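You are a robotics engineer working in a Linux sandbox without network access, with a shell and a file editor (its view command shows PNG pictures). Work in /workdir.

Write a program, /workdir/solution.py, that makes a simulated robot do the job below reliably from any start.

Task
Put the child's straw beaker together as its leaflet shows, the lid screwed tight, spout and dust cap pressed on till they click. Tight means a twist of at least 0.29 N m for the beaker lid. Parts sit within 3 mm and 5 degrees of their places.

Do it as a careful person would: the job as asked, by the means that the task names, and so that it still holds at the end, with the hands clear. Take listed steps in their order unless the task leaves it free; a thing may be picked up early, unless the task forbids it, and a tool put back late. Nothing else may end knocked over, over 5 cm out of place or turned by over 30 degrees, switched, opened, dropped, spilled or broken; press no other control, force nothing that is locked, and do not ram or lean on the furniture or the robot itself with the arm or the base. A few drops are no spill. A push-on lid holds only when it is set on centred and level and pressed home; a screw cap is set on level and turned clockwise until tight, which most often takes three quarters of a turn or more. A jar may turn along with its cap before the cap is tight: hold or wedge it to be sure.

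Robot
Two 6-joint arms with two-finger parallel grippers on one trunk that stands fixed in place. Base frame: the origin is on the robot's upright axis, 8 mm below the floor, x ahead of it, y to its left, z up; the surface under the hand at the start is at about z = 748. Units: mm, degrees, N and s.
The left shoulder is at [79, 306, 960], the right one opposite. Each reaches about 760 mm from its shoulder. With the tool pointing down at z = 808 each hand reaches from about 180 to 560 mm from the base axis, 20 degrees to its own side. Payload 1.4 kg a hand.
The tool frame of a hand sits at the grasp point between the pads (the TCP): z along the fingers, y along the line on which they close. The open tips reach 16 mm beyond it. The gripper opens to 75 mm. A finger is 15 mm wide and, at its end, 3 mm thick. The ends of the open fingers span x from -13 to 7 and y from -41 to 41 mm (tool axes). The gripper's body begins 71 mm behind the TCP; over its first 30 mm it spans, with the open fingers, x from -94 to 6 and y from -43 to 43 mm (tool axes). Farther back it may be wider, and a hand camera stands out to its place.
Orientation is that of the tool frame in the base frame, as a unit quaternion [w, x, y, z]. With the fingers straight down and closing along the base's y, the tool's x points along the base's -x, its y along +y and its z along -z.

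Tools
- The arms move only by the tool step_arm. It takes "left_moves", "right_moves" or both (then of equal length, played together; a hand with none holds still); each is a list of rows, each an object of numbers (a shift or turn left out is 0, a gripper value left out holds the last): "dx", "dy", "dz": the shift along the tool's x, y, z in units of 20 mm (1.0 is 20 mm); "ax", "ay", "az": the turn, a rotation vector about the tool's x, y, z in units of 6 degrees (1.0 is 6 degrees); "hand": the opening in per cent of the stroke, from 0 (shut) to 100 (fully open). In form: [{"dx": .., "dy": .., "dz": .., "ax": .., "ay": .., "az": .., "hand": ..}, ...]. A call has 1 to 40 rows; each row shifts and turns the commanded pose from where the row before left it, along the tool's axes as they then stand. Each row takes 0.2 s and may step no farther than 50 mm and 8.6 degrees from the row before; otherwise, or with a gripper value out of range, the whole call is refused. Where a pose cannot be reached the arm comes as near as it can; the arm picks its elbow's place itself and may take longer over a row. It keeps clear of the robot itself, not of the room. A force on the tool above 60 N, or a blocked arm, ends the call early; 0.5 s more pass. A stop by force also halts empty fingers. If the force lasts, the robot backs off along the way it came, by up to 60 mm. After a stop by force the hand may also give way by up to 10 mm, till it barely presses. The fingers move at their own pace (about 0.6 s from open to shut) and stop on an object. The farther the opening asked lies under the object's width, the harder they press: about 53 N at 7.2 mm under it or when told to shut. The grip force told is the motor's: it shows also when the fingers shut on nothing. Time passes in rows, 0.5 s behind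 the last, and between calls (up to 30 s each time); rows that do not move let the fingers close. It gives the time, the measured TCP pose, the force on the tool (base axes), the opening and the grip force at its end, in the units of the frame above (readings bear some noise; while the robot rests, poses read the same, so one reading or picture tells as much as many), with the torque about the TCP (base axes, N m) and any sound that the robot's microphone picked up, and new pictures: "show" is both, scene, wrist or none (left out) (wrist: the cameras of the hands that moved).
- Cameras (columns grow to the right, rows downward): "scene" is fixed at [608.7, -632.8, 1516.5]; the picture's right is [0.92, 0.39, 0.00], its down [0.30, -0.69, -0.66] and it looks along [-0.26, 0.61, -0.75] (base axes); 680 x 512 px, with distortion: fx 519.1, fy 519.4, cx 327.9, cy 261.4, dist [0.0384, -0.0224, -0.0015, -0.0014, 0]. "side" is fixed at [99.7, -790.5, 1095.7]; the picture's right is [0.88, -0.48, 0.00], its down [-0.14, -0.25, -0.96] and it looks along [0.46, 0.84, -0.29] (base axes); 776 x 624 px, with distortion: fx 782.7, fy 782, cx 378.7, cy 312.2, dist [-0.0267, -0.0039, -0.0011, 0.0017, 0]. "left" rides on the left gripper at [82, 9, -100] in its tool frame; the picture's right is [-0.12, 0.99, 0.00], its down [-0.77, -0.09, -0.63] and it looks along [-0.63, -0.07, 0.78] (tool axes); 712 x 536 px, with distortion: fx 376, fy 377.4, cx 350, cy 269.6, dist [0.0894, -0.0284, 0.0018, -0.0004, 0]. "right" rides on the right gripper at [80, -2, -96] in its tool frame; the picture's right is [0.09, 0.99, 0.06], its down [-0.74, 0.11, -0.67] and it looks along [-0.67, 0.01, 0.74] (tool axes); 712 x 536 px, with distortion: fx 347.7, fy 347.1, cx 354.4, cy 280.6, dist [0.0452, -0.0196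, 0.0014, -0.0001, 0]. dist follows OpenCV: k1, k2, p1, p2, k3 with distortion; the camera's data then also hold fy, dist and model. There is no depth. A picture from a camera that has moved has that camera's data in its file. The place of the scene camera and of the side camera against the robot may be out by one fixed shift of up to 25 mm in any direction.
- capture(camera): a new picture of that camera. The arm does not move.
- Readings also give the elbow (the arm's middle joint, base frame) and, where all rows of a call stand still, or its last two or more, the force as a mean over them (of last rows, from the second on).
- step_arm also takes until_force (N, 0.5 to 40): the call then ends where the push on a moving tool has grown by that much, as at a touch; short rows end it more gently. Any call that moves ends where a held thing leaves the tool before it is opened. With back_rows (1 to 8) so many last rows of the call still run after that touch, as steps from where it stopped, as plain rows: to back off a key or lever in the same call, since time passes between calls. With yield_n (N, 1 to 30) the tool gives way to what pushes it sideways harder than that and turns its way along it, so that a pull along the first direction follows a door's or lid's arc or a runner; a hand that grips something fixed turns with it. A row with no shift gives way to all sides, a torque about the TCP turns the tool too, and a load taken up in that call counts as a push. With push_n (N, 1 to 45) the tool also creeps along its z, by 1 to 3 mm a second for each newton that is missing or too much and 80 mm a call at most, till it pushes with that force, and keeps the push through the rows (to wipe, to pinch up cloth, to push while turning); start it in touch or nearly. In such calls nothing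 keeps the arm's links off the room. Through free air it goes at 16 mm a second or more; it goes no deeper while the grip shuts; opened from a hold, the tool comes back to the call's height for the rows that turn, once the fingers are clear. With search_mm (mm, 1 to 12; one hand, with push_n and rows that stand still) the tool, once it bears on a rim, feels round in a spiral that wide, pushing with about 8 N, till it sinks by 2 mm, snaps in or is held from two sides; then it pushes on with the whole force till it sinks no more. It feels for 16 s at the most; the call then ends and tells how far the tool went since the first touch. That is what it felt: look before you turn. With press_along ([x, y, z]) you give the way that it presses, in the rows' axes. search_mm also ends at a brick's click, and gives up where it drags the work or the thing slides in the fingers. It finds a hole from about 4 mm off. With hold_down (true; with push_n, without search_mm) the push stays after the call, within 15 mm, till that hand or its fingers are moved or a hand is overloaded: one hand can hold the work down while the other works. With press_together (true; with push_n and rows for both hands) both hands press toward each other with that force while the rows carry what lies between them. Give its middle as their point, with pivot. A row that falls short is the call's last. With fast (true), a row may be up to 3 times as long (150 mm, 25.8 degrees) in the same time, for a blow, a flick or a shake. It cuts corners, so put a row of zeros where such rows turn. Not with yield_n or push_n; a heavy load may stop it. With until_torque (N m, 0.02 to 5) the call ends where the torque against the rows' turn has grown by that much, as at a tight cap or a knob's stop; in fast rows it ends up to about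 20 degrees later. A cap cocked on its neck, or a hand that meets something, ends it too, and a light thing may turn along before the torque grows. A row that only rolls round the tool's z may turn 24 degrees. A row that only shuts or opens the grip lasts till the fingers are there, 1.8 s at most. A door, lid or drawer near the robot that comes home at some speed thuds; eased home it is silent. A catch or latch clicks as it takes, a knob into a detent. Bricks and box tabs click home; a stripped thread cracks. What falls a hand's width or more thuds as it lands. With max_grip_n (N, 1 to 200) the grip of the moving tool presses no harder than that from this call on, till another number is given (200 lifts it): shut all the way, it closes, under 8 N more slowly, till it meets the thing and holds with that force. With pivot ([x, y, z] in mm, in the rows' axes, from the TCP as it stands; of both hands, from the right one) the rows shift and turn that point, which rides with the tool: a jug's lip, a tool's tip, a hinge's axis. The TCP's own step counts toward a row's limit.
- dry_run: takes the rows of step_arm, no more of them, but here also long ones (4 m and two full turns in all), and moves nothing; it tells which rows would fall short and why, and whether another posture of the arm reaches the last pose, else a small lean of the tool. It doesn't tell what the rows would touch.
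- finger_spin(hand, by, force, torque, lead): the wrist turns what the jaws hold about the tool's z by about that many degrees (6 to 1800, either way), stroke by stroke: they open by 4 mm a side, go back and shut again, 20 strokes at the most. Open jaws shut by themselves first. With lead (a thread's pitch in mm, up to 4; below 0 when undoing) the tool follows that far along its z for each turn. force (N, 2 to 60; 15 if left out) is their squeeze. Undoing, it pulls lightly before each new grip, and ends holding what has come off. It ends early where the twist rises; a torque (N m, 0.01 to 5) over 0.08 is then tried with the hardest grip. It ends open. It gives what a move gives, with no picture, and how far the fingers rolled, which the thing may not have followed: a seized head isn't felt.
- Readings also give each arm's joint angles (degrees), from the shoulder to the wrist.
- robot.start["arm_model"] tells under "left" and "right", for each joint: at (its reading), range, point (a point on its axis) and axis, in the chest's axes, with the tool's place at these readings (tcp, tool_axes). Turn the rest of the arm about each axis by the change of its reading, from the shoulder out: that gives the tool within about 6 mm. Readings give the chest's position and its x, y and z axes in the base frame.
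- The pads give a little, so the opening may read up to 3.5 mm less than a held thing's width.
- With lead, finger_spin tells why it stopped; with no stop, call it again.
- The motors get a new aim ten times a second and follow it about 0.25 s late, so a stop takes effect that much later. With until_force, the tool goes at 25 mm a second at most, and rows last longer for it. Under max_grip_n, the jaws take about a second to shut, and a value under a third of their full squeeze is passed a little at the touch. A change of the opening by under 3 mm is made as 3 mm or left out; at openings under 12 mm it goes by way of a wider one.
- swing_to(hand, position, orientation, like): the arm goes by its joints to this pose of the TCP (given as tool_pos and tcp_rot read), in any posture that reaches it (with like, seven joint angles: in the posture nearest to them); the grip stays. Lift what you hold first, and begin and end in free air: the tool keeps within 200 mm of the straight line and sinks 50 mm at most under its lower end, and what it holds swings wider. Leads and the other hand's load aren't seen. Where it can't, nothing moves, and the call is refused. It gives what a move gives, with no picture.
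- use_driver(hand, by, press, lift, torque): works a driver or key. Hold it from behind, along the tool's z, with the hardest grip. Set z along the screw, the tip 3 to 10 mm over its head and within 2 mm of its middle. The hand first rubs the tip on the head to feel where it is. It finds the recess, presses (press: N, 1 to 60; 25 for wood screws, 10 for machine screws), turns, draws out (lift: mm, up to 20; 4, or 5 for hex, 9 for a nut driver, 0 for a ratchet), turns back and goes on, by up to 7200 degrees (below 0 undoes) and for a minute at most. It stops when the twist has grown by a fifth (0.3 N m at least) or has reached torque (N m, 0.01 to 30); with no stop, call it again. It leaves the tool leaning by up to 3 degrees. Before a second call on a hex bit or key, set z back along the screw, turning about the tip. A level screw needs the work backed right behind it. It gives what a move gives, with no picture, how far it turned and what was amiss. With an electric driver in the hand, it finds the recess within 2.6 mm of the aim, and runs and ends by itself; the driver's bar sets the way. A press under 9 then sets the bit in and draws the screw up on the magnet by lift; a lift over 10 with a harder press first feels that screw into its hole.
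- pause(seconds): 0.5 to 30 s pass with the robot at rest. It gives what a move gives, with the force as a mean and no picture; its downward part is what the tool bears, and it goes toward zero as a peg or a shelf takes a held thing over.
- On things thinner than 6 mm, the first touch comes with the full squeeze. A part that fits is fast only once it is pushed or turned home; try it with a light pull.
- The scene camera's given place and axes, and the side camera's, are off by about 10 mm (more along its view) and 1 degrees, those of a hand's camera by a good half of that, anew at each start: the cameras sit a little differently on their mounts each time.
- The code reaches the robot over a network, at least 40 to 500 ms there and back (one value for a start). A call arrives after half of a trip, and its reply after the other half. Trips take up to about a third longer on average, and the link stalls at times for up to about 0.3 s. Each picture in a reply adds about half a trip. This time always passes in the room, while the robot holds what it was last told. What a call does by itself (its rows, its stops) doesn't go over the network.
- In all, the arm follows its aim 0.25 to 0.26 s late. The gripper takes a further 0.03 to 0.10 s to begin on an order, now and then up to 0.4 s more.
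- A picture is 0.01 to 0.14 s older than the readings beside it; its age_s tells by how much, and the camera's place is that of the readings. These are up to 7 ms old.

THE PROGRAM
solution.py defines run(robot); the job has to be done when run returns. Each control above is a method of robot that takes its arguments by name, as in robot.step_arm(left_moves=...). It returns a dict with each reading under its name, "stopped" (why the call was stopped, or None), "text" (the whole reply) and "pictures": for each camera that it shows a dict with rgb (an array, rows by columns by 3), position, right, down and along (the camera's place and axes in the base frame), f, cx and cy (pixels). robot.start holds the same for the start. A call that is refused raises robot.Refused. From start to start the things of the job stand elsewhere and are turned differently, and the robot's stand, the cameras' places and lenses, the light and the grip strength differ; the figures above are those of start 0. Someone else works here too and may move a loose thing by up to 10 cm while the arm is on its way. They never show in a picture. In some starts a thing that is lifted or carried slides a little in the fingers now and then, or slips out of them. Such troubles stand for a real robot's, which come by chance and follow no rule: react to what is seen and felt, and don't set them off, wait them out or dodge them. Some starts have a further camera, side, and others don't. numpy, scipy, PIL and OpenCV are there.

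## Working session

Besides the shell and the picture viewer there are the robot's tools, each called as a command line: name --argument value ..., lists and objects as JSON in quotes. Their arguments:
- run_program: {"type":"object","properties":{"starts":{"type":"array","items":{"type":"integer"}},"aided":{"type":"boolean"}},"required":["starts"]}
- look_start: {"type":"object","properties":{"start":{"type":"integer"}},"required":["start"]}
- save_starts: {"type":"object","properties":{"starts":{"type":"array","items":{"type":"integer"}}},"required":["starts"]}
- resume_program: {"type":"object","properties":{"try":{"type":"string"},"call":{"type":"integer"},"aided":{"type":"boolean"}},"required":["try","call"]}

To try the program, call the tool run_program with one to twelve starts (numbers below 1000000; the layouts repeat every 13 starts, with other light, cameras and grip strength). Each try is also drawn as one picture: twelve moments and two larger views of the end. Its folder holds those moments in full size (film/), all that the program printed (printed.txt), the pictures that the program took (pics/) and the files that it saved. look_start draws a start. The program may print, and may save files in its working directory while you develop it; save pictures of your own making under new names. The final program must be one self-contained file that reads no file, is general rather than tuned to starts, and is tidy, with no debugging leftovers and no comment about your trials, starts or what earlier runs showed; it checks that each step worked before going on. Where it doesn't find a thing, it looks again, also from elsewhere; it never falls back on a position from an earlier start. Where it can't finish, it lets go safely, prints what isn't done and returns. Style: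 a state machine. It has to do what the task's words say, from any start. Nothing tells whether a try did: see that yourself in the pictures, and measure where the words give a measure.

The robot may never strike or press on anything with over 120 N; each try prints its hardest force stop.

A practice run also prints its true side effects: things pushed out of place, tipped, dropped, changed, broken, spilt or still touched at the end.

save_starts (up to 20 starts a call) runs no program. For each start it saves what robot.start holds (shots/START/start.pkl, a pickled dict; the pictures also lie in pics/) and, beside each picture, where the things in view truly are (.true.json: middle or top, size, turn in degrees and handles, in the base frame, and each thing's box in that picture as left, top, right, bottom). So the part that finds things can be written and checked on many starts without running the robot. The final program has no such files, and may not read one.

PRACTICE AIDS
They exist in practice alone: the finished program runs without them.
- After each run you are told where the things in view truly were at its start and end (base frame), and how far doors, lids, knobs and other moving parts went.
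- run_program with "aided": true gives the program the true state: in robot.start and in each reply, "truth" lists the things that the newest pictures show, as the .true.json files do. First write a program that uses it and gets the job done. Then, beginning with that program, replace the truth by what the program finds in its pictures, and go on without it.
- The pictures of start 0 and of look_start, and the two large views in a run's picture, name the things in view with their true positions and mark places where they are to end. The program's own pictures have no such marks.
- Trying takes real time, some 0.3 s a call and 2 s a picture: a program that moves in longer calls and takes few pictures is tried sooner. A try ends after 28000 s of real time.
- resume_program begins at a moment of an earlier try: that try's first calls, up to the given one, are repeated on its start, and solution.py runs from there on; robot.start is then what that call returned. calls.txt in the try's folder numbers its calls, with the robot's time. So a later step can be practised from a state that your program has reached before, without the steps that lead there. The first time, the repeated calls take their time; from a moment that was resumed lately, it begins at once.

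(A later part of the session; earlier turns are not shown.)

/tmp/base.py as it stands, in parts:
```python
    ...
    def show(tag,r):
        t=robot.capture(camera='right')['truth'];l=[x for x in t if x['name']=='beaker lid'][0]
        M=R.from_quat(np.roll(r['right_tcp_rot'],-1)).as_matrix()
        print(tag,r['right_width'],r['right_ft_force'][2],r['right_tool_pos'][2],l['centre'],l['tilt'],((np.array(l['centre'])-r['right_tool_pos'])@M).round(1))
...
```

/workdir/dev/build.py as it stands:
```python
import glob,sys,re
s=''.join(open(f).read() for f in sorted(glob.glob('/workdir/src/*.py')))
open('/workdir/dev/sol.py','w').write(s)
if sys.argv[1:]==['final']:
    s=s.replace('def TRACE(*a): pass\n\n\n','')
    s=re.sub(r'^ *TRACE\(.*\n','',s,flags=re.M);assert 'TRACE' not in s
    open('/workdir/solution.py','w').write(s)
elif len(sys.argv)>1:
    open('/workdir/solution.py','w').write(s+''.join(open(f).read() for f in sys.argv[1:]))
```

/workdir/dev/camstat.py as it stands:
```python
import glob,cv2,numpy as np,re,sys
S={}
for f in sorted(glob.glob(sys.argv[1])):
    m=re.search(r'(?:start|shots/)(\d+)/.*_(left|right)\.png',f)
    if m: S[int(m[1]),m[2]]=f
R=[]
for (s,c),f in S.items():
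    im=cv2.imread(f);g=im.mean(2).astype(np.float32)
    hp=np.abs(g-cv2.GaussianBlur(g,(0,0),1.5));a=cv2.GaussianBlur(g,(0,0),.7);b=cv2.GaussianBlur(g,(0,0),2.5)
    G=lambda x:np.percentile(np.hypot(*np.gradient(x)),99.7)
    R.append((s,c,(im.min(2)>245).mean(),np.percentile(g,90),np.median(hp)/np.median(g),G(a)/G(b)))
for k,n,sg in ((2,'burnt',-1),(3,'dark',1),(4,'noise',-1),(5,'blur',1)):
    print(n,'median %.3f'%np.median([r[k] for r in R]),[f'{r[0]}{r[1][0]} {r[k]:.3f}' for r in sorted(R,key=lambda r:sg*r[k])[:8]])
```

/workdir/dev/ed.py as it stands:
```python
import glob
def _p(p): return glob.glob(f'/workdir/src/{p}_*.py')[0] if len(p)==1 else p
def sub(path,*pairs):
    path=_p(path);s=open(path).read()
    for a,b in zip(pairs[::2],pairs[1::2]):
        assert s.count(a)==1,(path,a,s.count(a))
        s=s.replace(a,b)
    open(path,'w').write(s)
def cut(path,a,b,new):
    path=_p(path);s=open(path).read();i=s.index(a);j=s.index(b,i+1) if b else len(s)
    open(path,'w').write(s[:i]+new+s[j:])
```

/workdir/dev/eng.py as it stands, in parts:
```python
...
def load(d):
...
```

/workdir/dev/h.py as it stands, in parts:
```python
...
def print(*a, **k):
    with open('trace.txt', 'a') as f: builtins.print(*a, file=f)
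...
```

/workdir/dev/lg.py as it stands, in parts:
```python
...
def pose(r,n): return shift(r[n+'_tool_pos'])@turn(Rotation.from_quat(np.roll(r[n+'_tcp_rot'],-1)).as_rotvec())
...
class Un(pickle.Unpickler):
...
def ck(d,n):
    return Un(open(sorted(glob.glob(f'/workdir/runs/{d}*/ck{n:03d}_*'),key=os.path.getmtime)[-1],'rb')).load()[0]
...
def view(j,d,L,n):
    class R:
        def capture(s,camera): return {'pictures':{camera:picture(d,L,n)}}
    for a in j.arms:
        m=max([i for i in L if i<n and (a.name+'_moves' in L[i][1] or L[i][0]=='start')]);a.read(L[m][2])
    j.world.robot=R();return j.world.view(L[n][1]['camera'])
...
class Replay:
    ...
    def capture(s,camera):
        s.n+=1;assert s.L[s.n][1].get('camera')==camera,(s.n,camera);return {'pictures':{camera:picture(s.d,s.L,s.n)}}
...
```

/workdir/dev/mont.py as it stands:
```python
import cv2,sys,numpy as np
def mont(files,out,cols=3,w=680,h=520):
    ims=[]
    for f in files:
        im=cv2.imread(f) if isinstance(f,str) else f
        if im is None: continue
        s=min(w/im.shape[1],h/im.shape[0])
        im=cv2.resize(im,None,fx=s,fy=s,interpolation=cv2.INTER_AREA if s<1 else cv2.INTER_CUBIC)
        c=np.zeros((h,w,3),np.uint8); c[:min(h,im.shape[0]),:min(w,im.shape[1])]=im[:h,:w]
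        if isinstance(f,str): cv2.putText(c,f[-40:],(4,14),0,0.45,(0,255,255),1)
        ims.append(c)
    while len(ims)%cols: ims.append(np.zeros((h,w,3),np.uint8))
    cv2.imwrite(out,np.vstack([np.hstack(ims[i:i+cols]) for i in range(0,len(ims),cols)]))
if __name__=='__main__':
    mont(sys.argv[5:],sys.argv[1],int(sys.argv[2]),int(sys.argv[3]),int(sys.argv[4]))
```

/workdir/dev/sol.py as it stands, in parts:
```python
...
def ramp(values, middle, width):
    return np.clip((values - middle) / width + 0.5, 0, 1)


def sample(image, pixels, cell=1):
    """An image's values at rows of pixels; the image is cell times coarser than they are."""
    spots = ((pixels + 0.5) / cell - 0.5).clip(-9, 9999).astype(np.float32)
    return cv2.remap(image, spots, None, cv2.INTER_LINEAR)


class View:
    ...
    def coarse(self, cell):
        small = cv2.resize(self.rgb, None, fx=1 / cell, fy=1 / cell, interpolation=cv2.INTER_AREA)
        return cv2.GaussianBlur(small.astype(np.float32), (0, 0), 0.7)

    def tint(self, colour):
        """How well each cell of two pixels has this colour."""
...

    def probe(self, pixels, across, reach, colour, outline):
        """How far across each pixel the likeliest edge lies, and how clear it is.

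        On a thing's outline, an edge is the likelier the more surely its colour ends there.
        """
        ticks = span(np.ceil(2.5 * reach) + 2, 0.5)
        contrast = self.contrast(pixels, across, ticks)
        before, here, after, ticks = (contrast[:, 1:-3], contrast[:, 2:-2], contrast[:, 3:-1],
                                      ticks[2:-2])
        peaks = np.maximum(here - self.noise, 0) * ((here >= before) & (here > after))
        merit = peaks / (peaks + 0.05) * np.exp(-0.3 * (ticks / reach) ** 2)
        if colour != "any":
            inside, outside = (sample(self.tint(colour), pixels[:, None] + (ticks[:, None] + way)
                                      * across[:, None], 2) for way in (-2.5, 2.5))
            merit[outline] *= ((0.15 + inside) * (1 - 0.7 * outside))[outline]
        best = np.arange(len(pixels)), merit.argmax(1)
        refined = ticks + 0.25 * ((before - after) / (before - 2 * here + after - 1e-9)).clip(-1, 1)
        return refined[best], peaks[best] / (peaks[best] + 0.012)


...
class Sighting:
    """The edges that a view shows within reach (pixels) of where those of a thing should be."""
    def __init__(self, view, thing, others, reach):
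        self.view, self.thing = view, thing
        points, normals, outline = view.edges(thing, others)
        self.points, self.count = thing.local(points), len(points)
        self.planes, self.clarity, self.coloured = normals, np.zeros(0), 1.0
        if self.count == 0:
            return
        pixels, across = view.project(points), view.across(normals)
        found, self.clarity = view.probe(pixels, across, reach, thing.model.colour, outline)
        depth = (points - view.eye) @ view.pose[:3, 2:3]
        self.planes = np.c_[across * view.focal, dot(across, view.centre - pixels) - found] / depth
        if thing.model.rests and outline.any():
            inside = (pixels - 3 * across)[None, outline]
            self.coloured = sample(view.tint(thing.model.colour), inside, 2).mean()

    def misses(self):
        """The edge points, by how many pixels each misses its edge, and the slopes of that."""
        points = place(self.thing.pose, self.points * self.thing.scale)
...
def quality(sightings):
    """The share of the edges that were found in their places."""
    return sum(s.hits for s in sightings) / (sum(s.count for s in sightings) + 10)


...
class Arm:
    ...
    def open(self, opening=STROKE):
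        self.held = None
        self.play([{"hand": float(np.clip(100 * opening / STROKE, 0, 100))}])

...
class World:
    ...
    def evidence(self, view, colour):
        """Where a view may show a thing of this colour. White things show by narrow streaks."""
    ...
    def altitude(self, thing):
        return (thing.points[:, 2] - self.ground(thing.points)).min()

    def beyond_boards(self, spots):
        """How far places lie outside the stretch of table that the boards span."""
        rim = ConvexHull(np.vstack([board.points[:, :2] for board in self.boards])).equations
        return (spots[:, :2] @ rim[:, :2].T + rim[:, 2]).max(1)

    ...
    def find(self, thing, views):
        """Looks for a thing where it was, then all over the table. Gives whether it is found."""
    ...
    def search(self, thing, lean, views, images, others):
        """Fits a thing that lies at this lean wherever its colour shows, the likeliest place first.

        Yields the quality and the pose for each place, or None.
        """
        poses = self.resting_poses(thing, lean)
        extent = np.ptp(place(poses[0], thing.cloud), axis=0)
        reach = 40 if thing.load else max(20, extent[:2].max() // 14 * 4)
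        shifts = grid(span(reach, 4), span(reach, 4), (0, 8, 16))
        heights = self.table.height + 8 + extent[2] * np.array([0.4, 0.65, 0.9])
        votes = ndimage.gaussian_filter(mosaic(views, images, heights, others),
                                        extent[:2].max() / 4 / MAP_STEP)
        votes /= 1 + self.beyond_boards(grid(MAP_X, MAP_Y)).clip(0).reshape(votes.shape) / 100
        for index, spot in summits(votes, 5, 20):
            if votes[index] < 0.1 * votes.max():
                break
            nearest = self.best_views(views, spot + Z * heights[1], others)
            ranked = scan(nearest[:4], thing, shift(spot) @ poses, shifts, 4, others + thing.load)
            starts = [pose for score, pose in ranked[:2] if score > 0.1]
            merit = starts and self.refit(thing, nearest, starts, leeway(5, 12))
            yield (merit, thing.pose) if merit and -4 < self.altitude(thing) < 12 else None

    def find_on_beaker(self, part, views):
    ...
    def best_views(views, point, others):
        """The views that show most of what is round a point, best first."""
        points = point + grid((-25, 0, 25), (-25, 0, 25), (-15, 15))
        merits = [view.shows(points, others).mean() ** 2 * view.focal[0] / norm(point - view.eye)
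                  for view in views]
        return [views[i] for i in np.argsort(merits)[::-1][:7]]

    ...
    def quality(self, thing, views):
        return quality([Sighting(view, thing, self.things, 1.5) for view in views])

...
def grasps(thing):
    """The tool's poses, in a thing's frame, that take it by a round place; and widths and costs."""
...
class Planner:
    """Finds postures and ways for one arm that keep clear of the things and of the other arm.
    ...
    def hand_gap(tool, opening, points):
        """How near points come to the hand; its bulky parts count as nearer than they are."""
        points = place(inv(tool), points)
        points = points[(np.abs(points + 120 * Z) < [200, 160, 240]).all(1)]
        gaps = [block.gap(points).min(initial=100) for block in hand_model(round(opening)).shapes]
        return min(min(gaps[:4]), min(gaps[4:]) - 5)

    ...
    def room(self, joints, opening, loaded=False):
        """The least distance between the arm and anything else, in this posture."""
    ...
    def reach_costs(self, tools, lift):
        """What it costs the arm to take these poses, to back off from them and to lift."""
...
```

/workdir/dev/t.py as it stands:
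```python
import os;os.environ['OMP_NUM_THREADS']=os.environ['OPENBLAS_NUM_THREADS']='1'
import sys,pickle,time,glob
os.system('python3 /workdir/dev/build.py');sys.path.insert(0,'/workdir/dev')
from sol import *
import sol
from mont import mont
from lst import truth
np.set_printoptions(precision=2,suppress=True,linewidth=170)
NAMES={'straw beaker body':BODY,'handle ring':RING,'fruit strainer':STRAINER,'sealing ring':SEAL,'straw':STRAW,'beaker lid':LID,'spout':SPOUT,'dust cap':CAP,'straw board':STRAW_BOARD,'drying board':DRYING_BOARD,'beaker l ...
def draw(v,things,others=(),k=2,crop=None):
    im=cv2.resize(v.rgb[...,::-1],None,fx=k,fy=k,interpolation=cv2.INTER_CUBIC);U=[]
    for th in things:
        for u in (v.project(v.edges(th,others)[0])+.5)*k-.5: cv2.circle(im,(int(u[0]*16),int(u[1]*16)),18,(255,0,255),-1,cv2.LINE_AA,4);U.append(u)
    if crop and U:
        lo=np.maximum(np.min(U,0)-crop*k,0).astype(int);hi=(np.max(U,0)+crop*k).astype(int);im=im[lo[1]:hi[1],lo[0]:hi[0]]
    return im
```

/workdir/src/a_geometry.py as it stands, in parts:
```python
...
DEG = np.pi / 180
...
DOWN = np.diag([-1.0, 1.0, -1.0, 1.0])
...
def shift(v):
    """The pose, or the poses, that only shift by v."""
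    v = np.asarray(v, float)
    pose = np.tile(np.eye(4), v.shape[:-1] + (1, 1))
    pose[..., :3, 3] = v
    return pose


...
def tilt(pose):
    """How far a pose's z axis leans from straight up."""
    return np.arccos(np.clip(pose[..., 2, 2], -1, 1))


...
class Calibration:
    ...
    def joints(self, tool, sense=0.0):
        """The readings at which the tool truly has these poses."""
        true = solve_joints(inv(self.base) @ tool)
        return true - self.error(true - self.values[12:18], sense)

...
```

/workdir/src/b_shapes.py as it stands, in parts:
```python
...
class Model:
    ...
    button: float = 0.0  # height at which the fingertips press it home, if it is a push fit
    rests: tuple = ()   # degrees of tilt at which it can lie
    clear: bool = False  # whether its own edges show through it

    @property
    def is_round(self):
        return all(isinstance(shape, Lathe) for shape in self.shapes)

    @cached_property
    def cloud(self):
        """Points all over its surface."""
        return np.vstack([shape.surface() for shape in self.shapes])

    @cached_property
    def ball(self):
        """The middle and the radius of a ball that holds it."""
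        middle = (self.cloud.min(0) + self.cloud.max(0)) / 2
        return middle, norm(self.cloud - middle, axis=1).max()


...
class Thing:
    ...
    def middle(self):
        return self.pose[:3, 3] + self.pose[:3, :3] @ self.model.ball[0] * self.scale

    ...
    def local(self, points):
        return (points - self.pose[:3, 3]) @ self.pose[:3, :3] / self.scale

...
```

save_starts --starts '[1060,1061,1062,1063,1064,1065,1066,1067,1068,1069,1070,1071,1072,1073,1074,1075,1076,1077,1078,1079]'

```text
shots/1060: start.pkl, pics/000_scene.true.json, pics/000_right.true.json, pics/000_left.true.json, pics/000_side.true.json
shots/1061: start.pkl, pics/000_scene.true.json, pics/000_right.true.json, pics/000_left.true.json, pics/000_side.true.json
shots/1062: start.pkl, pics/000_scene.true.json, pics/000_right.true.json, pics/000_left.true.json, pics/000_side.true.json
shots/1063: start.pkl, pics/000_scene.true.json, pics/000_right.true.json, pics/000_left.true.json, pics/000_side.true.json
shots/1064: start.pkl, pics/000_scene.true.json, pics/000_right.true.json, pics/000_left.true.json, pics/000_side.true.json
shots/1065: start.pkl, pics/000_scene.true.json, pics/000_right.true.json, pics/000_left.true.json, pics/000_side.true.json
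shots/1066: start.pkl, pics/000_scene.true.json, pics/000_right.true.json, pics/000_left.true.json, pics/000_side.true.json
start 1067: the simulator could not run this start; take another
shots/1068: start.pkl, pics/000_scene.true.json, pics/000_right.true.json, pics/000_left.true.json, pics/000_side.true.json
shots/1069: start.pkl, pics/000_scene.true.json, pics/000_right.true.json, pics/000_left.true.json, pics/000_side.true.json
shots/1070: start.pkl, pics/000_scene.true.json, pics/000_right.true.json, pics/000_left.true.json, pics/000_side.true.json
shots/1071: start.pkl, pics/000_scene.true.json, pics/000_right.true.json, pics/000_left.true.json, pics/000_side.true.json
shots/1072: start.pkl, pics/000_scene.true.json, pics/000_right.true.json, pics/000_left.true.json, pics/000_side.true.json
shots/1073: start.pkl, pics/000_scene.true.json, pics/000_right.true.json, pics/000_left.true.json, pics/000_side.true.json
shots/1074: start.pkl, pics/000_scene.true.json, pics/000_right.true.json, pics/000_left.true.json, pics/000_side.true.json
shots/1075: start.pkl, pics/000_scene.true.json, pics/000_right.true.json, pics/000_left.true.json, pics/000_side.true.json
shots/1076: start.pkl, pics/000_scene.true.json, pics/000_right.true.json, pics/000_left.true.json, pics/000_side.true.json
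shots/1077: start.pkl, pics/000_scene.true.json, pics/000_right.true.json, pics/000_left.true.json, pics/000_side.true.json
shots/1078: start.pkl, pics/000_scene.true.json, pics/000_right.true.json, pics/000_left.true.json, pics/000_side.true.json
shots/1079: start.pkl, pics/000_scene.true.json, pics/000_right.true.json, pics/000_left.true.json, pics/000_side.true.json
```

```bash
cd /workdir && python3 dev/camstat.py 'shots/10??/pics/000_*.png'
```

```text
burnt median 0.000 ['1070l 0.068', '1007l 0.031', '1079l 0.017', '1051l 0.010', '1018l 0.001', '1005r 0.001', '1004l 0.000', '1072l 0.000']
dark median 165.500 ['1061r 124.000', '1025r 126.000', '1062r 127.667', '1044r 130.000', '1019l 130.333', '1026l 131.667', '1020r 132.667', '1003r 133.000']
noise median 0.009 ['1023r 0.021', '1019l 0.019', '1042r 0.019', '1059l 0.019', '1000r 0.019', '1029r 0.018', '1026r 0.018', '1010r 0.018']
blur median 2.264 ['1030r 1.771', '1076r 1.813', '1032r 1.839', '1048r 1.863', '1018r 1.885', '1015l 1.885', '1020l 1.894', '1035r 1.939']
```

```bash
cd /workdir/dev && cat > /tmp/e1.py <<'E'
import sys; sys.path.insert(0,'/workdir/dev')
from ed import *
sub('c','''    def probe(self, pixels''','''    @cached_property
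    def glare(self):
        """Where the picture is burnt out, so that the edge of a white thing can't show."""
        return cv2.erode(ramp(self.coarse(1).min(2), 240, 12), np.ones((5, 5)))

    def probe(self, pixels''',
'''            self.coloured = sample(view.tint(thing.model.colour), inside, 2).mean()
''','''            self.coloured = sample(view.tint(thing.model.colour), inside, 2).mean()
        if thing.model.colour == "white":
            self.count -= 0.75 * sample(view.glare, pixels[None]).sum()
''')
E
python3 /tmp/e1.py && python3 build.py && grep -n '"white"\|"light"' ../src/b_shapes.py; cat > y.py <<'E'
from lg import *
j,V=Un(open('/tmp/s54.pk','rb')).load();W=j.world
c=W.parts[2];oth=[t for t in W.things if t is not c]
images=[W.evidence(v,'white') for v in V]
for lean in c.model.rests:
  for k,r in enumerate(W.search(c,lean,V,images,oth)):
    if r and r[0]>.3: print(lean,k,r and round(r[0],2),c.middle,round(W.altitude(c),1),W.beyond_boards(c.middle[None]))
E
python3 y.py
```

```text
224:STRAINER = Model("fruit strainer", "white", [
240:STRAW = Model("straw", "white", [
259:PLAIN_BOARD = Model("board", "light", [BOARD_FACE])
270:LEAFLET = Model("leaflet", "light", [Sheet((0, -29, 133), (210, 0, 0), (0, 67, 132))])
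0 0 0.58 [429.74 164.   772.29] -2.4 [-33.31]
0 10 0.31 [585.39 242.01 771.86] -2.5 [-20.28]
86 18 0.6 [810.17 -82.88 762.29] -1.9 [141.16]
```

```bash
cd /workdir/dev && cat > /tmp/e1.py <<'E'
import sys; sys.path.insert(0,'/workdir/dev')
from ed import *
sub('e','''            yield (merit, thing.pose) if merit and -4 < self.altitude(thing) < 12 else None
''','''            yield (merit, thing.pose) if merit and self.is_plausible(thing) else None

    def is_plausible(self, thing):
        """Whether a thing lies on the ground, and not where the leaflet's print mimics it."""
        along, back, _ = self.leaflet.local(thing.middle)
        return -4 < self.altitude(thing) < 12 and (abs(along) > 230 or back < -106)
''')
E
python3 /tmp/e1.py && python3 build.py; cat > y.py <<'E'
from lg import *
j,V=Un(open('/tmp/s54.pk','rb')).load();W=j.world
print(W.leaflet.local(np.array([810.17,-82.88,762.29])))
c=W.parts[2];oth=[t for t in W.things if t is not c]
print(W.find(c,V),c.middle);near=W.best_views(V,c.middle,oth)
print([(round(W.quality(c,[v]),2),len(Sighting(v,c,oth,1).points),round(Sighting(v,c,oth,1).count)) for v in near])
print(np.percentile(near[0].coarse(1).min(2)[near[0].coarse(1).min(2)>225],[5,25,50,75]))
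print(ck('047',586).world.leaflet.local(ck('047',586).world.parts[5].middle))
for f in sorted(glob.glob('/workdir/runs/045_*/ck058_CHOOSE.pk')):
    W=Un(open(f,'rb')).load()[0].world;print(max(W.leaflet.local(p.middle)[1] for p in W.parts if p.pose is not None).round(),end=' ')
E
python3 y.py
```

```text
[60.92 34.49 23.84]
True [429.74 164.   772.29]
[(np.float64(0.51), 124, 96), (np.float64(0.49), 128, 99), (np.float64(0.49), 126, 93), (np.float64(0.54), 128, 99), (np.float64(0.53), 134, 101), (np.float64(0.53), 137, 137), (np.float64(0.6), 131, 131)]
[227.65 251.31 253.76 254.41]
[-173.09  -47.33   11.06]
-192.0 -202.0 -140.0 -215.0 -173.0 -202.0 -157.0 -185.0 -175.0 -202.0 -169.0 -152.0 
```

```bash
cd /workdir; echo '{"setbacks":4}' > dev/cfg.json; python3 dev/build.py dev/h.py; cat dev/st.py | head -40
```

```text
#!/usr/bin/env python3
"""compact statistics of runs: python3 dev/st.py 029"""
import sys,glob,re,numpy as np
for d in sorted(glob.glob(f'/workdir/runs/{sys.argv[1]}*'),key=lambda d:(d.split('_')[0],int(d.split('start')[1]))):
    try: T=open(d+'/trace.txt').read().splitlines()
    except FileNotFoundError: continue
    out=[];low={}
    for l in T:
        w=l.split()
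        v=[float(x) for x in re.findall(r'-?\d+\.\d*',l)]
        if l.startswith('=='):
            st=w[4]
            if st=='PICK':
                m=re.search(r'PICK (.*) (left|right) cost (\d+) pitch (\d+)',l);out.append(f"| {w[1]} {m[1].split()[-1][:4] if 'seal' not in m[1] else 'seal'} {m[2][0]} c{m[3]} p{m[4]}" if m else '| PICK?')
            elif st in('SCREW','TIGHTEN','PRESS','PUT_DOWN','INSPECT','REFIT'): out.append(st[:3].lower())
        elif l.startswith('SETBACK'): out.append('<<'+l[8:70]+'>>')
        elif len(w)>1 and w[1]=='relative':
            if v[2]<3.5: out.append(f"d{np.hypot(*v[:2]):.1f},{v[2]:.0f}"+('!' if v[2]>-1.6 else ''))
            elif v[2]<16: out.append('h')
        elif len(w)>1 and w[1]=='sink' and v[2]>4: out.append(f'BIND{v[2]:.0f}')
        elif len(w)>1 and w[1]=='seated': out.append(f"s{np.hypot(*v[:2]):.1f},{v[2]:.1f}"+(f",t{np.hypot(*v[3:5]):.0f}" if np.hypot(*v[3:5])>2 else ''))
        elif len(w)>1 and w[1]=='twists': out.append(f"tw{len(v)}:{v[-1]}")
        elif len(w)>1 and w[1]=='push': out.append(w[2])
        elif w[0]=='!': out.append('!'+re.sub(r"[{}']|heard: |'heard': ",'',' '.join(w[2:]))[:20])
        elif len(w)>1 and w[1] in('track','compare'):
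            q=min(v[:1] if w[1]=='track' else v[:2])
            if q<.45: low[w[0]]=f"{w[0]}{w[1][0]}{w[2][:3]}{q:.2f}"
    print(d.split('/')[-1],' '.join(out),'LOW',' '.join(list(low.values())[:8]),'\n')
```

run_program --starts '[54,1070,1007,1079,1061,1023,1030,1076]'

```text
start 54: the program ran to its end; ended at 1357 s after 496 calls; force stops 0; side effects: none; picture: runs/059_start54/film.png
truly, at the start (base frame, mm): straw beaker body middle [494.0, -74.0, 786.0], turned 86.0 degrees; handle ring middle [591.0, 240.0, 770.0], turned -52.0 degrees; fruit strainer middle [434.0, 163.0, 771.0], turned 42.0 degrees; sealing ring middle [490.0, 72.0, 759.0], turned -101.0 degrees; straw middle [550.0, -395.0, 802.0], turned 61.0 degrees; beaker lid middle [361.0, -434.0, 758.0], turned -118.0 degrees; spout middle [579.0, -295.0, 758.0], turned -109.0 degrees; dust cap middle [375.0, -326.0, 770.0], turned -55.0 degrees; straw board middle [500.0, -352.0, 762.0], turned -77.0 degrees; drying board middle [545.0, 133.0, 772.0], turned -87.0 degrees
truly, at the end (base frame, mm): straw beaker body middle [411.0, -64.0, 786.0], turned -155.0 degrees; handle ring middle [410.0, -64.0, 792.0], turned 29.0 degrees; fruit strainer middle [411.0, -65.0, 811.0], turned 131.0 degrees; sealing ring middle [411.0, -65.0, 835.0], turned 0.0 degrees; straw middle [411.0, -64.0, 806.0], turned 116.0 degrees; beaker lid middle [411.0, -64.0, 836.0], turned -52.0 degrees; spout middle [411.0, -64.0, 864.0], turned -148.0 degrees; dust cap middle [411.0, -64.0, 867.0], turned -22.0 degrees; straw board middle [500.0, -352.0, 762.0], turned -77.0 degrees
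END 496 cpu=253 []

start 1070: the program ran to its end; ended at 741 s after 318 calls; force stops 0; side effects: none; picture: runs/059_start1070/film.png
truly, at the start (base frame, mm): straw beaker body middle [520.0, -122.0, 787.0], turned 117.0 degrees; handle ring middle [718.0, 142.0, 775.0], turned -97.0 degrees; fruit strainer middle [644.0, 196.0, 773.0], turned 91.0 degrees; sealing ring middle [535.0, 86.0, 761.0], turned 52.0 degrees; straw middle [476.0, -437.0, 802.0], turned 78.0 degrees; beaker lid middle [561.0, -372.0, 764.0], turned 90.0 degrees; spout middle [485.0, -360.0, 760.0], turned -161.0 degrees; dust cap middle [358.0, -314.0, 772.0], turned -15.0 degrees; straw board middle [460.0, -371.0, 764.0], turned -114.0 degrees
truly, at the end (base frame, mm): straw beaker body middle [431.0, -115.0, 787.0], turned 117.0 degrees; handle ring middle [751.0, 137.0, 759.0], turned -90.0 degrees; fruit strainer middle [644.0, 196.0, 773.0], turned 91.0 degrees; sealing ring middle [535.0, 86.0, 761.0], turned 52.0 degrees; straw middle [476.0, -437.0, 802.0], turned 78.0 degrees; beaker lid middle [561.0, -372.0, 764.0], turned 90.0 degrees; spout middle [485.0, -360.0, 760.0], turned -161.0 degrees; dust cap middle [358.0, -314.0, 772.0], turned -15.0 degrees; straw board middle [460.0, -371.0, 764.0], turned -114.0 degrees
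SETBACK 88 PICK (0): the left fingers stopped at 0.0 mm, not 8
SETBACK 150 PICK (0): the next part can't be reached
SETBACK 206 PICK (0): the next part can't be reached
SETBACK 262 PICK (0): the next part can't be reached
SETBACK 318 PICK (0): the next part can't be reached
END 318 cpu=516 ["the handle ring isn't fitted"]

start 1007: the program ran to its end; ended at 1321 s after 603 calls; force stops 0; side effects: none; picture: runs/059_start1007/film.png
truly, at the start (base frame, mm): straw beaker body middle [497.0, -83.0, 784.0], turned -50.0 degrees; handle ring middle [398.0, 233.0, 768.0], turned -15.0 degrees; fruit strainer middle [423.0, 300.0, 769.0], turned 25.0 degrees; sealing ring middle [412.0, 143.0, 756.0], turned 128.0 degrees; straw middle [491.0, -385.0, 801.0], turned 165.0 degrees; beaker lid middle [466.0, -285.0, 759.0], turned -108.0 degrees; spout middle [531.0, -350.0, 755.0], turned 165.0 degrees; dust cap middle [352.0, -369.0, 768.0], turned 134.0 degrees; straw board middle [450.0, -334.0, 759.0], turned -95.0 degrees; drying board middle [486.0, 184.0, 769.0], turned -106.0 degrees
truly, at the end (base frame, mm): straw beaker body middle [359.0, -8.0, 784.0], turned 143.0 degrees; handle ring middle [359.0, -9.0, 790.0], turned 135.0 degrees; straw middle [360.0, -8.0, 804.0], turned 76.0 degrees; beaker lid middle [359.0, -8.0, 834.0], turned -56.0 degrees; spout middle [359.0, -8.0, 863.0], turned -138.0 degrees; dust cap middle [359.0, -8.0, 867.0], turned 178.0 degrees; straw board middle [450.0, -334.0, 759.0], turned -95.0 degrees; drying board middle [486.0, 183.0, 769.0], turned -106.0 degrees
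SETBACK 67 PICK (0): the right arm stopped: stopped in row 10 (right hand): the held thing left the tool; the commanded pose is now the measured one
SETBACK 360 TIGHTEN (4): the left arm stopped: stopped in row 9 (left hand): the held thing left the tool; the commanded pose is now the measured one
END 603 cpu=202 []

start 1079: the program ran to its end; ended at 1090 s after 474 calls; force stops 0; side effects: none; picture: runs/059_start1079/film.png
truly, at the start (base frame, mm): straw beaker body middle [475.0, -127.0, 796.0], turned 126.0 degrees; handle ring middle [658.0, 188.0, 780.0], turned -46.0 degrees; fruit strainer middle [485.0, 274.0, 781.0], turned -95.0 degrees; sealing ring middle [471.0, 102.0, 769.0], turned 69.0 degrees; straw middle [499.0, -405.0, 812.0], turned -123.0 degrees; beaker lid middle [545.0, -368.0, 772.0], turned 174.0 degrees; spout middle [363.0, -318.0, 768.0], turned -29.0 degrees; dust cap middle [276.0, -328.0, 772.0], turned 77.0 degrees; straw board middle [436.0, -343.0, 772.0], turned -100.0 degrees; drying board middle [534.0, 155.0, 782.0], turned -95.0 degrees
truly, at the end (base frame, mm): straw beaker body middle [392.0, -47.0, 796.0], turned -63.0 degrees; handle ring middle [392.0, -47.0, 802.0], turned 86.0 degrees; fruit strainer middle [392.0, -47.0, 821.0], turned 11.0 degrees; sealing ring middle [391.0, -47.0, 845.0], turned -160.0 degrees; straw middle [392.0, -47.0, 816.0], turned -81.0 degrees; beaker lid middle [392.0, -47.0, 846.0], turned -137.0 degrees; spout middle [392.0, -47.0, 874.0], turned -106.0 degrees; dust cap middle [392.0, -47.0, 877.0], turned -18.0 degrees; straw board middle [436.0, -343.0, 772.0], turned -100.0 degrees; drying board middle [534.0, 155.0, 782.0], turned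 -95.0 degrees
END 474 cpu=194 []

start 1061: the program ran to its end; ended at 1268 s after 559 calls; force stops 0; side effects: none; picture: runs/059_start1061/film.png
truly, at the start (base frame, mm): straw beaker body middle [533.0, 87.0, 794.0], turned -176.0 degrees; handle ring middle [530.0, 361.0, 779.0], turned -63.0 degrees; fruit strainer middle [573.0, -272.0, 780.0], turned 45.0 degrees; sealing ring middle [362.0, 240.0, 768.0], turned 39.0 degrees; straw middle [614.0, -236.0, 810.0], turned -80.0 degrees; beaker lid middle [595.0, -60.0, 771.0], turned 102.0 degrees; spout middle [393.0, -283.0, 760.0], turned -177.0 degrees; dust cap middle [325.0, 396.0, 779.0], turned -174.0 degrees; drying board middle [418.0, 295.0, 780.0], turned -91.0 degrees; straw board middle [542.0, -182.0, 771.0], turned -68.0 degrees
truly, at the end (base frame, mm): straw beaker body middle [376.0, 25.0, 794.0], turned 153.0 degrees; handle ring middle [377.0, 26.0, 800.0], turned -91.0 degrees; fruit strainer middle [376.0, 26.0, 818.0], turned 43.0 degrees; sealing ring middle [376.0, 26.0, 841.0], turned 44.0 degrees; straw middle [376.0, 26.0, 813.0], turned -80.0 degrees; beaker lid middle [376.0, 25.0, 842.0], turned -164.0 degrees; spout middle [376.0, 25.0, 869.0], turned -120.0 degrees; dust cap middle [376.0, 25.0, 872.0], turned -118.0 degrees; drying board middle [418.0, 295.0, 780.0], turned -91.0 degrees; straw board middle [542.0, -182.0, 771.0], turned -68.0 degrees
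SETBACK 61 PICK (0): the beaker body isn't seen where it should be
END 559 cpu=181 []

start 1023: the program ran to its end; ended at 1231 s after 545 calls; force stops 0; side effects: none; picture: runs/059_start1023/film.png
truly, at the start (base frame, mm): straw beaker body middle [430.0, 206.0, 788.0], turned -175.0 degrees; handle ring middle [475.0, 503.0, 770.0], turned 8.0 degrees; fruit strainer middle [501.0, -161.0, 771.0], turned 136.0 degrees; sealing ring middle [299.0, 380.0, 758.0], turned -100.0 degrees; straw middle [518.0, -103.0, 805.0], turned -140.0 degrees; beaker lid middle [576.0, -7.0, 761.0], turned -134.0 degrees; spout middle [400.0, -216.0, 748.0], turned -61.0 degrees; dust cap middle [294.0, 552.0, 770.0], turned -104.0 degrees; drying board middle [353.0, 451.0, 772.0], turned -82.0 degrees; straw board middle [444.0, -39.0, 761.0], turned -76.0 degrees
truly, at the end (base frame, mm): straw beaker body middle [315.0, 113.0, 788.0], turned -34.0 degrees; handle ring middle [315.0, 114.0, 794.0], turned 117.0 degrees; fruit strainer middle [314.0, 113.0, 814.0], turned -7.0 degrees; sealing ring middle [314.0, 113.0, 840.0], turned 81.0 degrees; straw middle [314.0, 113.0, 809.0], turned -99.0 degrees; beaker lid middle [315.0, 113.0, 841.0], turned -91.0 degrees; spout middle [315.0, 113.0, 872.0], turned 3.0 degrees; dust cap middle [315.0, 113.0, 875.0], turned 176.0 degrees; drying board middle [353.0, 451.0, 772.0], turned -82.0 degrees
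END 545 cpu=179 []

start 1030: the program ran to its end; ended at 1230 s after 541 calls; force stops 0; side effects: none; picture: runs/059_start1030/film.png
truly, at the start (base frame, mm): straw beaker body middle [489.0, -75.0, 781.0], turned -26.0 degrees; handle ring middle [586.0, 256.0, 769.0], turned -165.0 degrees; fruit strainer middle [499.0, 372.0, 755.0], turned 146.0 degrees; sealing ring middle [433.0, 144.0, 755.0], turned -70.0 degrees; straw middle [534.0, -357.0, 797.0], turned -160.0 degrees; beaker lid middle [347.0, -265.0, 757.0], turned 71.0 degrees; spout middle [600.0, -253.0, 746.0], turned -141.0 degrees; dust cap middle [578.0, -302.0, 766.0], turned -96.0 degrees; straw board middle [481.0, -334.0, 758.0], turned -77.0 degrees; drying board middle [503.0, 185.0, 767.0], turned -104.0 degrees
truly, at the end (base frame, mm): straw beaker body middle [383.0, -37.0, 781.0], turned -118.0 degrees; handle ring middle [383.0, -37.0, 787.0], turned 44.0 degrees; fruit strainer middle [383.0, -37.0, 806.0], turned -149.0 degrees; sealing ring middle [383.0, -36.0, 829.0], turned 150.0 degrees; straw middle [383.0, -37.0, 801.0], turned -173.0 degrees; beaker lid middle [383.0, -37.0, 830.0], turned 113.0 degrees; spout middle [383.0, -37.0, 858.0], turned -109.0 degrees; dust cap middle [383.0, -37.0, 861.0], turned -63.0 degrees; straw board middle [481.0, -335.0, 758.0], turned -77.0 degrees; drying board middle [503.0, 185.0, 767.0], turned -104.0 degrees
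END 541 cpu=171 []

start 1076: the program ran to its end; ended at 1165 s after 495 calls; force stops 0; side effects: none; picture: runs/059_start1076/film.png
truly, at the start (base frame, mm): straw beaker body middle [486.0, 47.0, 778.0], turned -67.0 degrees; handle ring middle [552.0, 395.0, 762.0], turned -167.0 degrees; fruit strainer middle [357.0, 414.0, 764.0], turned 174.0 degrees; sealing ring middle [405.0, 254.0, 752.0], turned 115.0 degrees; straw middle [576.0, -197.0, 794.0], turned 40.0 degrees; beaker lid middle [509.0, -119.0, 754.0], turned 91.0 degrees; spout middle [419.0, -99.0, 751.0], turned -30.0 degrees; dust cap middle [576.0, -254.0, 763.0], turned -115.0 degrees; drying board middle [459.0, 312.0, 764.0], turned -88.0 degrees; straw board middle [490.0, -171.0, 755.0], turned -75.0 degrees
truly, at the end (base frame, mm): straw beaker body middle [371.0, 31.0, 778.0], turned 57.0 degrees; handle ring middle [371.0, 31.0, 784.0], turned -87.0 degrees; fruit strainer middle [372.0, 31.0, 802.0], turned -66.0 degrees; sealing ring middle [371.0, 31.0, 825.0], turned -107.0 degrees; straw middle [371.0, 30.0, 797.0], turned 82.0 degrees; beaker lid middle [371.0, 31.0, 826.0], turned 111.0 degrees; spout middle [371.0, 31.0, 853.0], turned -91.0 degrees; dust cap middle [371.0, 31.0, 856.0], turned -53.0 degrees; drying board middle [459.0, 312.0, 764.0], turned -88.0 degrees; straw board middle [490.0, -171.0, 755.0], turned -75.0 degrees
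END 495 cpu=181 []
```

```bash
cd /workdir; grep -A8 "PICK handle" runs/059_start1070/trace.txt | head -12; grep "found handle" runs/059_start1070/trace.txt | head -3; for d in runs/0*_start{4,17,30,43}; do [ -f $d/trace.txt ] && grep -A4 -m1 "PICK handle" $d/trace.txt | tr -s ' \n' ' ' | cut -c1-330 && echo " <$d"; done | tail -6; cd runs/059_start1070; python3 /workdir/dev/mont.py /tmp/m.jpg 3 600 450 t08*.jpg $(ls pics/*.png | awk -F'[/_]' '$2>78 && $2<92' | head -1) film/04*
```

```text
== 75 t=163 cpu=69 PICK handle ring left cost 105 pitch 40 open 34 [ -8.  71.  46.  23.   6. -95.]
     81 track handle ring 0.65 [ 1.3  2.9 -1.9  0.6 -0.6  0.7]
    87 grasp [-1.   0.3 -0.6 -0.  -0.1 -0.1]
    88 width 0.0 8.05
SETBACK 88 PICK (0): the left fingers stopped at 0.0 mm, not 8
== 88 t=206 cpu=69 RECOVER
== 96 t=225 cpu=70 SURVEY
    found beaker body 0.78 (array([ 426.2, -113.8,  743.4]), 0)
    found handle ring 0.75 (array([720.2, 138.4, 749. ]), 64)
    found handle ring 0.74 (array([714.2, 143.2, 749.4]), 0)
    found handle ring 0.75 (array([720.2, 138.4, 749. ]), 64)
    found handle ring 0.75 (array([720.1, 138.2, 749. ]), 64)
 <runs/041_start30
 <runs/042_start30
 <runs/043_start30
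 <runs/044_start30
== 75 t=188 cpu=73 PICK handle ring left cost 106 pitch 40 open 34 [ -8. 72. 45. 23. 6. -95.] 81 track handle ring 0.63 [-0.5 2.5 -2.9 0.3 -0.3 0.5] 86 grasp [-0.2 0.4 -1. 0. 0. -0. ] 87 width 9.1 8.04 89 track handle ring 0.21 [0. 0. 0. 0. 0. 0.] 
 <runs/045_start43
```

View /tmp/m.jpg

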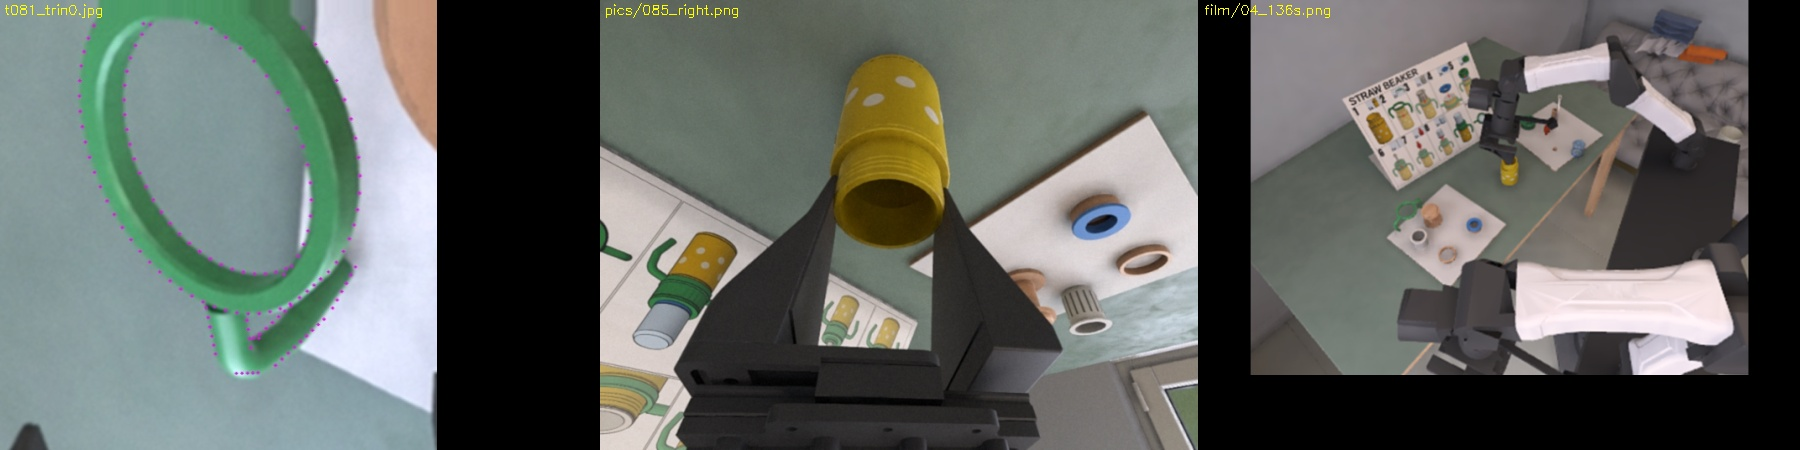

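```bash
cd /workdir && cat > solution.py <<'E'
import pickle,cv2
def run(robot):
    f=open('/workdir/runs/059_start1070/log.pkl','rb');L={}
    while len(L)<90:
        n,k,kw,r=pickle.load(f);L[n]=(k,kw,r)
    for n in range(81,89):
        k,kw,r0=L[n]
        r=getattr(robot,k)(**kw);c=robot.capture(camera='left');cv2.imwrite(f'q{n}.jpg',c['pictures']['left']['rgb'][...,::-1])
        print(n,len(kw.get('left_moves',[])),r.get('left_tool_pos'),r0.get('left_tool_pos'),r.get('left_width'),[(t['centre'],t['tilt']) for t in c['truth'] if t['name']=='handle ring'])
E
```

```text
(no output)
```

resume_program --try "059_start1070" --call 80 --aided true

```text
start 1070: the program ran to its end; ended at 209 s after 16 calls; force stops 0; side effects: none; picture: runs/060_start1070/film.png
truly, at the start (base frame, mm): straw beaker body middle [520.0, -122.0, 787.0], turned 117.0 degrees; handle ring middle [718.0, 142.0, 775.0], turned -97.0 degrees; fruit strainer middle [644.0, 196.0, 773.0], turned 91.0 degrees; sealing ring middle [535.0, 86.0, 761.0], turned 52.0 degrees; straw middle [476.0, -437.0, 802.0], turned 78.0 degrees; beaker lid middle [561.0, -372.0, 764.0], turned 90.0 degrees; spout middle [485.0, -360.0, 760.0], turned -161.0 degrees; dust cap middle [358.0, -314.0, 772.0], turned -15.0 degrees; straw board middle [460.0, -371.0, 764.0], turned -114.0 degrees
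truly, at the end (base frame, mm): straw beaker body middle [431.0, -115.0, 787.0], turned 117.0 degrees; handle ring middle [729.0, 130.0, 759.0], turned -74.0 degrees; fruit strainer middle [644.0, 196.0, 773.0], turned 91.0 degrees; sealing ring middle [535.0, 86.0, 761.0], turned 52.0 degrees; straw middle [476.0, -437.0, 802.0], turned 78.0 degrees; beaker lid middle [561.0, -372.0, 764.0], turned 90.0 degrees; spout middle [485.0, -360.0, 760.0], turned -161.0 degrees; dust cap middle [358.0, -314.0, 772.0], turned -15.0 degrees; drying board middle [602.0, 128.0, 773.0], turned -103.0 degrees; straw board middle [460.0, -371.0, 764.0], turned -114.0 degrees; beaker leaflet middle [824.0, -163.0, 874.0], turned -114.0 degrees
81 0 None None None [([718.0, 142.0, 775.0], 0)]
82 1 [698.1, 182.1, 830.8] [698.4, 181.8, 830.7] 34.3 [([718.0, 142.0, 775.0], 0)]
83 13 [725.6, 184.1, 802.2] [726.0, 184.2, 802.7] 34.3 [([718.0, 142.0, 775.0], 0)]
84 9 [725.4, 183.1, 801.2] [725.6, 182.8, 802.2] 34.3 [([729.0, 130.0, 759.0], 64)]
85 9 [724.9, 183.2, 796.8] [725.7, 184.2, 797.3] 34.3 [([729.0, 130.0, 759.0], 64)]
86 9 [723.4, 183.2, 796.0] [723.7, 185.1, 796.2] 34.3 [([729.0, 130.0, 759.0], 64)]
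87 9 [724.6, 183.9, 799.2] [724.3, 184.8, 799.6] 34.3 [([729.0, 130.0, 759.0], 64)]
88 3 [724.7, 184.6, 800.1] [724.2, 185.2, 799.8] 0.0 [([729.0, 130.0, 759.0], 64)]
```

```bash
cd /workdir && cp dev/final_049.py solution.py; cd $(ls -d runs/*_start1070 | tail -1); pwd; python3 /workdir/dev/mont.py /tmp/m.jpg 3 500 376 q8[2-7].jpg
```

```text
/workdir/runs/060_start1070
```

View /tmp/m.jpg

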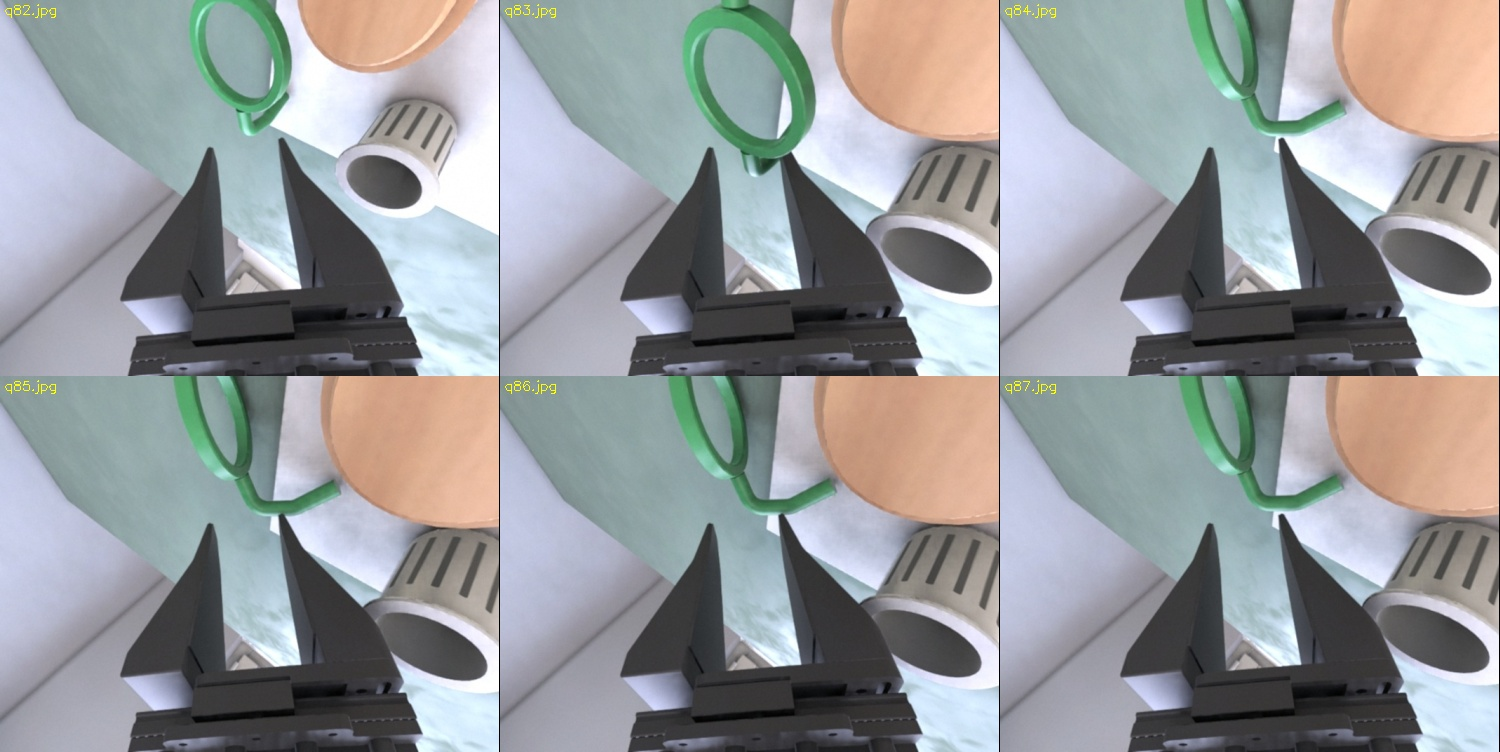

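```bash
cd /workdir/dev && sed -n '/^HANDLE/,/^STRAINER/p' ../src/b_shapes.py | head -14; sed -n '/^class Model/,/cached_property/p' ../src/b_shapes.py; grep -n "JOINT_LOW =\|JOINT_HIGH =\|JOINT_LOW, JOINT_HIGH =" -A1 ../src/a_geometry.py; cat > y.py <<'E'
from lg import *
j=ck('059_start1070',75);p=j.plan;r=j.world.parts[1]
loc,w,c=grasps(r);i=np.argmin(np.abs(loc-p.grasp).sum((1,2)));print('rank',i//(36*31*3),'short',i%3,c[i])
j=ck('059_start1070',150);W=j.world;r=W.parts[1];arm=j.arms[0]
P=Planner(W,arm,[r],j.arms[1].home);loc,w,c=grasps(r);T=r.pose@loc
rc=P.reach_costs(T,25);able=np.isfinite(rc);print(able.sum())
out=[]
for i in np.nonzero(able)[0][::max(1,able.sum()//400)]:
    way=T[i]@shift(np.outer((0,15,40),-Z));op=min(w[i]+10,75)
    out.append((min(min(P.room(q,op) for q in arm.calibration.joints(way)),min(P.hand_gap(t,op,r.points) for t in way)),min(P.room(q,op) for q in arm.calibration.joints(way)),i//(36*31*3),i%3,tilt(T[i]@DOWN)/DEG,T[i][2,1],rc[i]))
print(np.array(sorted(out)[::-1][:8]))
E
python3 y.py
```

```text
HANDLE = np.array([(31, 0, 54.1), (47.5, 0, 52.6), (54.7, 0, 42), (54.7, 0, 16.2), (47, 0, 2.5)])

BODY = Model("beaker body", "yellow", [
    Lathe([(0, 0), (25.8, 0), (29, 2.7), (29, 74.5), (28.5, 75.3), (24.6, 75.3), (24.6, 97.7),
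           (23.9, 98.4), (21.3, 98.4), (21.3, 3), (0, 3)], creases=[8])],
    grips=(Grip(91, 49), Grip(62, 58)), rests=(0, 90))
RING = Model("handle ring", "green", [
    Lathe([(28, 50.4), (30.8, 50.4), (30.8, 57.7), (25.4, 57.7), (25.4, 50.4), (28, 50.4)]),
    Tube(HANDLE, 4.3), Tube(HANDLE * [-1, 1, 1], 4.3)],
    seat=24.9, entry=48.0, drop=3, hosts=(BODY,), play=1.2, rests=(0, 60, 180),
    grips=(Grip(54, 61.6), *[Grip(height, 8.6, side * x, side * lean, depth=13)
                             for height, x, lean in ((30, 54.7, 0), (53, 43, 95 * DEG))
                             for side in (1, -1)]))
STRAINER = Model("fruit strainer", "white", [
class Model:
    """A kind of thing at its nominal size, with its foot at the origin and its axis along z."""

    name: str
    colour: str
    shapes: list
    seat: float = 0.0   # height of its foot over the beaker's, once it is fitted
    entry: float = 0.0  # the same where it has to pass into or over the parts below it
    taper: float = 0.0  # how far its tapered end leads the way there
    proud: float = 0.0  # how far over its seat it rests until it is made fast
    drop: float = 0.0   # how far over its seat it is let go, so that the fingers stay clear
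    grips: tuple = ()   # the first is preferred
    hosts: tuple = ()   # the parts that it goes into or over
    squeeze: float = 30.0
    play: float = 0.9   # how far off its axis it may come in
    button: float = 0.0  # height at which the fingertips press it home, if it is a push fit
    rests: tuple = ()   # degrees of tilt at which it can lie
    clear: bool = False  # whether its own edges show through it

    @property
    def is_round(self):
        return all(isinstance(shape, Lathe) for shape in self.shapes)

    @cached_property
192:JOINT_LOW = DEG * np.array([-110, -25, 19, -83, -82, -113])
193:JOINT_HIGH = DEG * np.array([110, 112, 165, 84.5, 82, 113])
194-
rank 3 short 0 25.0
123
[[-1.87  1.62  3.    2.   56.27  0.72 28.74]
 [-1.98  2.56  3.    2.   46.53 -0.72 27.16]
 [-2.04  2.56  3.    2.   46.24 -0.72 28.26]
 [-2.24 -0.14  3.    1.   56.27  0.72 39.29]
 [-3.42 -3.42  3.    2.   59.92 -0.83 39.3 ]
 [-4.5  -4.5   3.    2.   51.78  0.72 24.07]
 [-5.93 -5.93  3.    1.   51.78  0.72 28.18]
 [-9.54 -9.54  3.    2.   48.44  0.72 34.2 ]]
```

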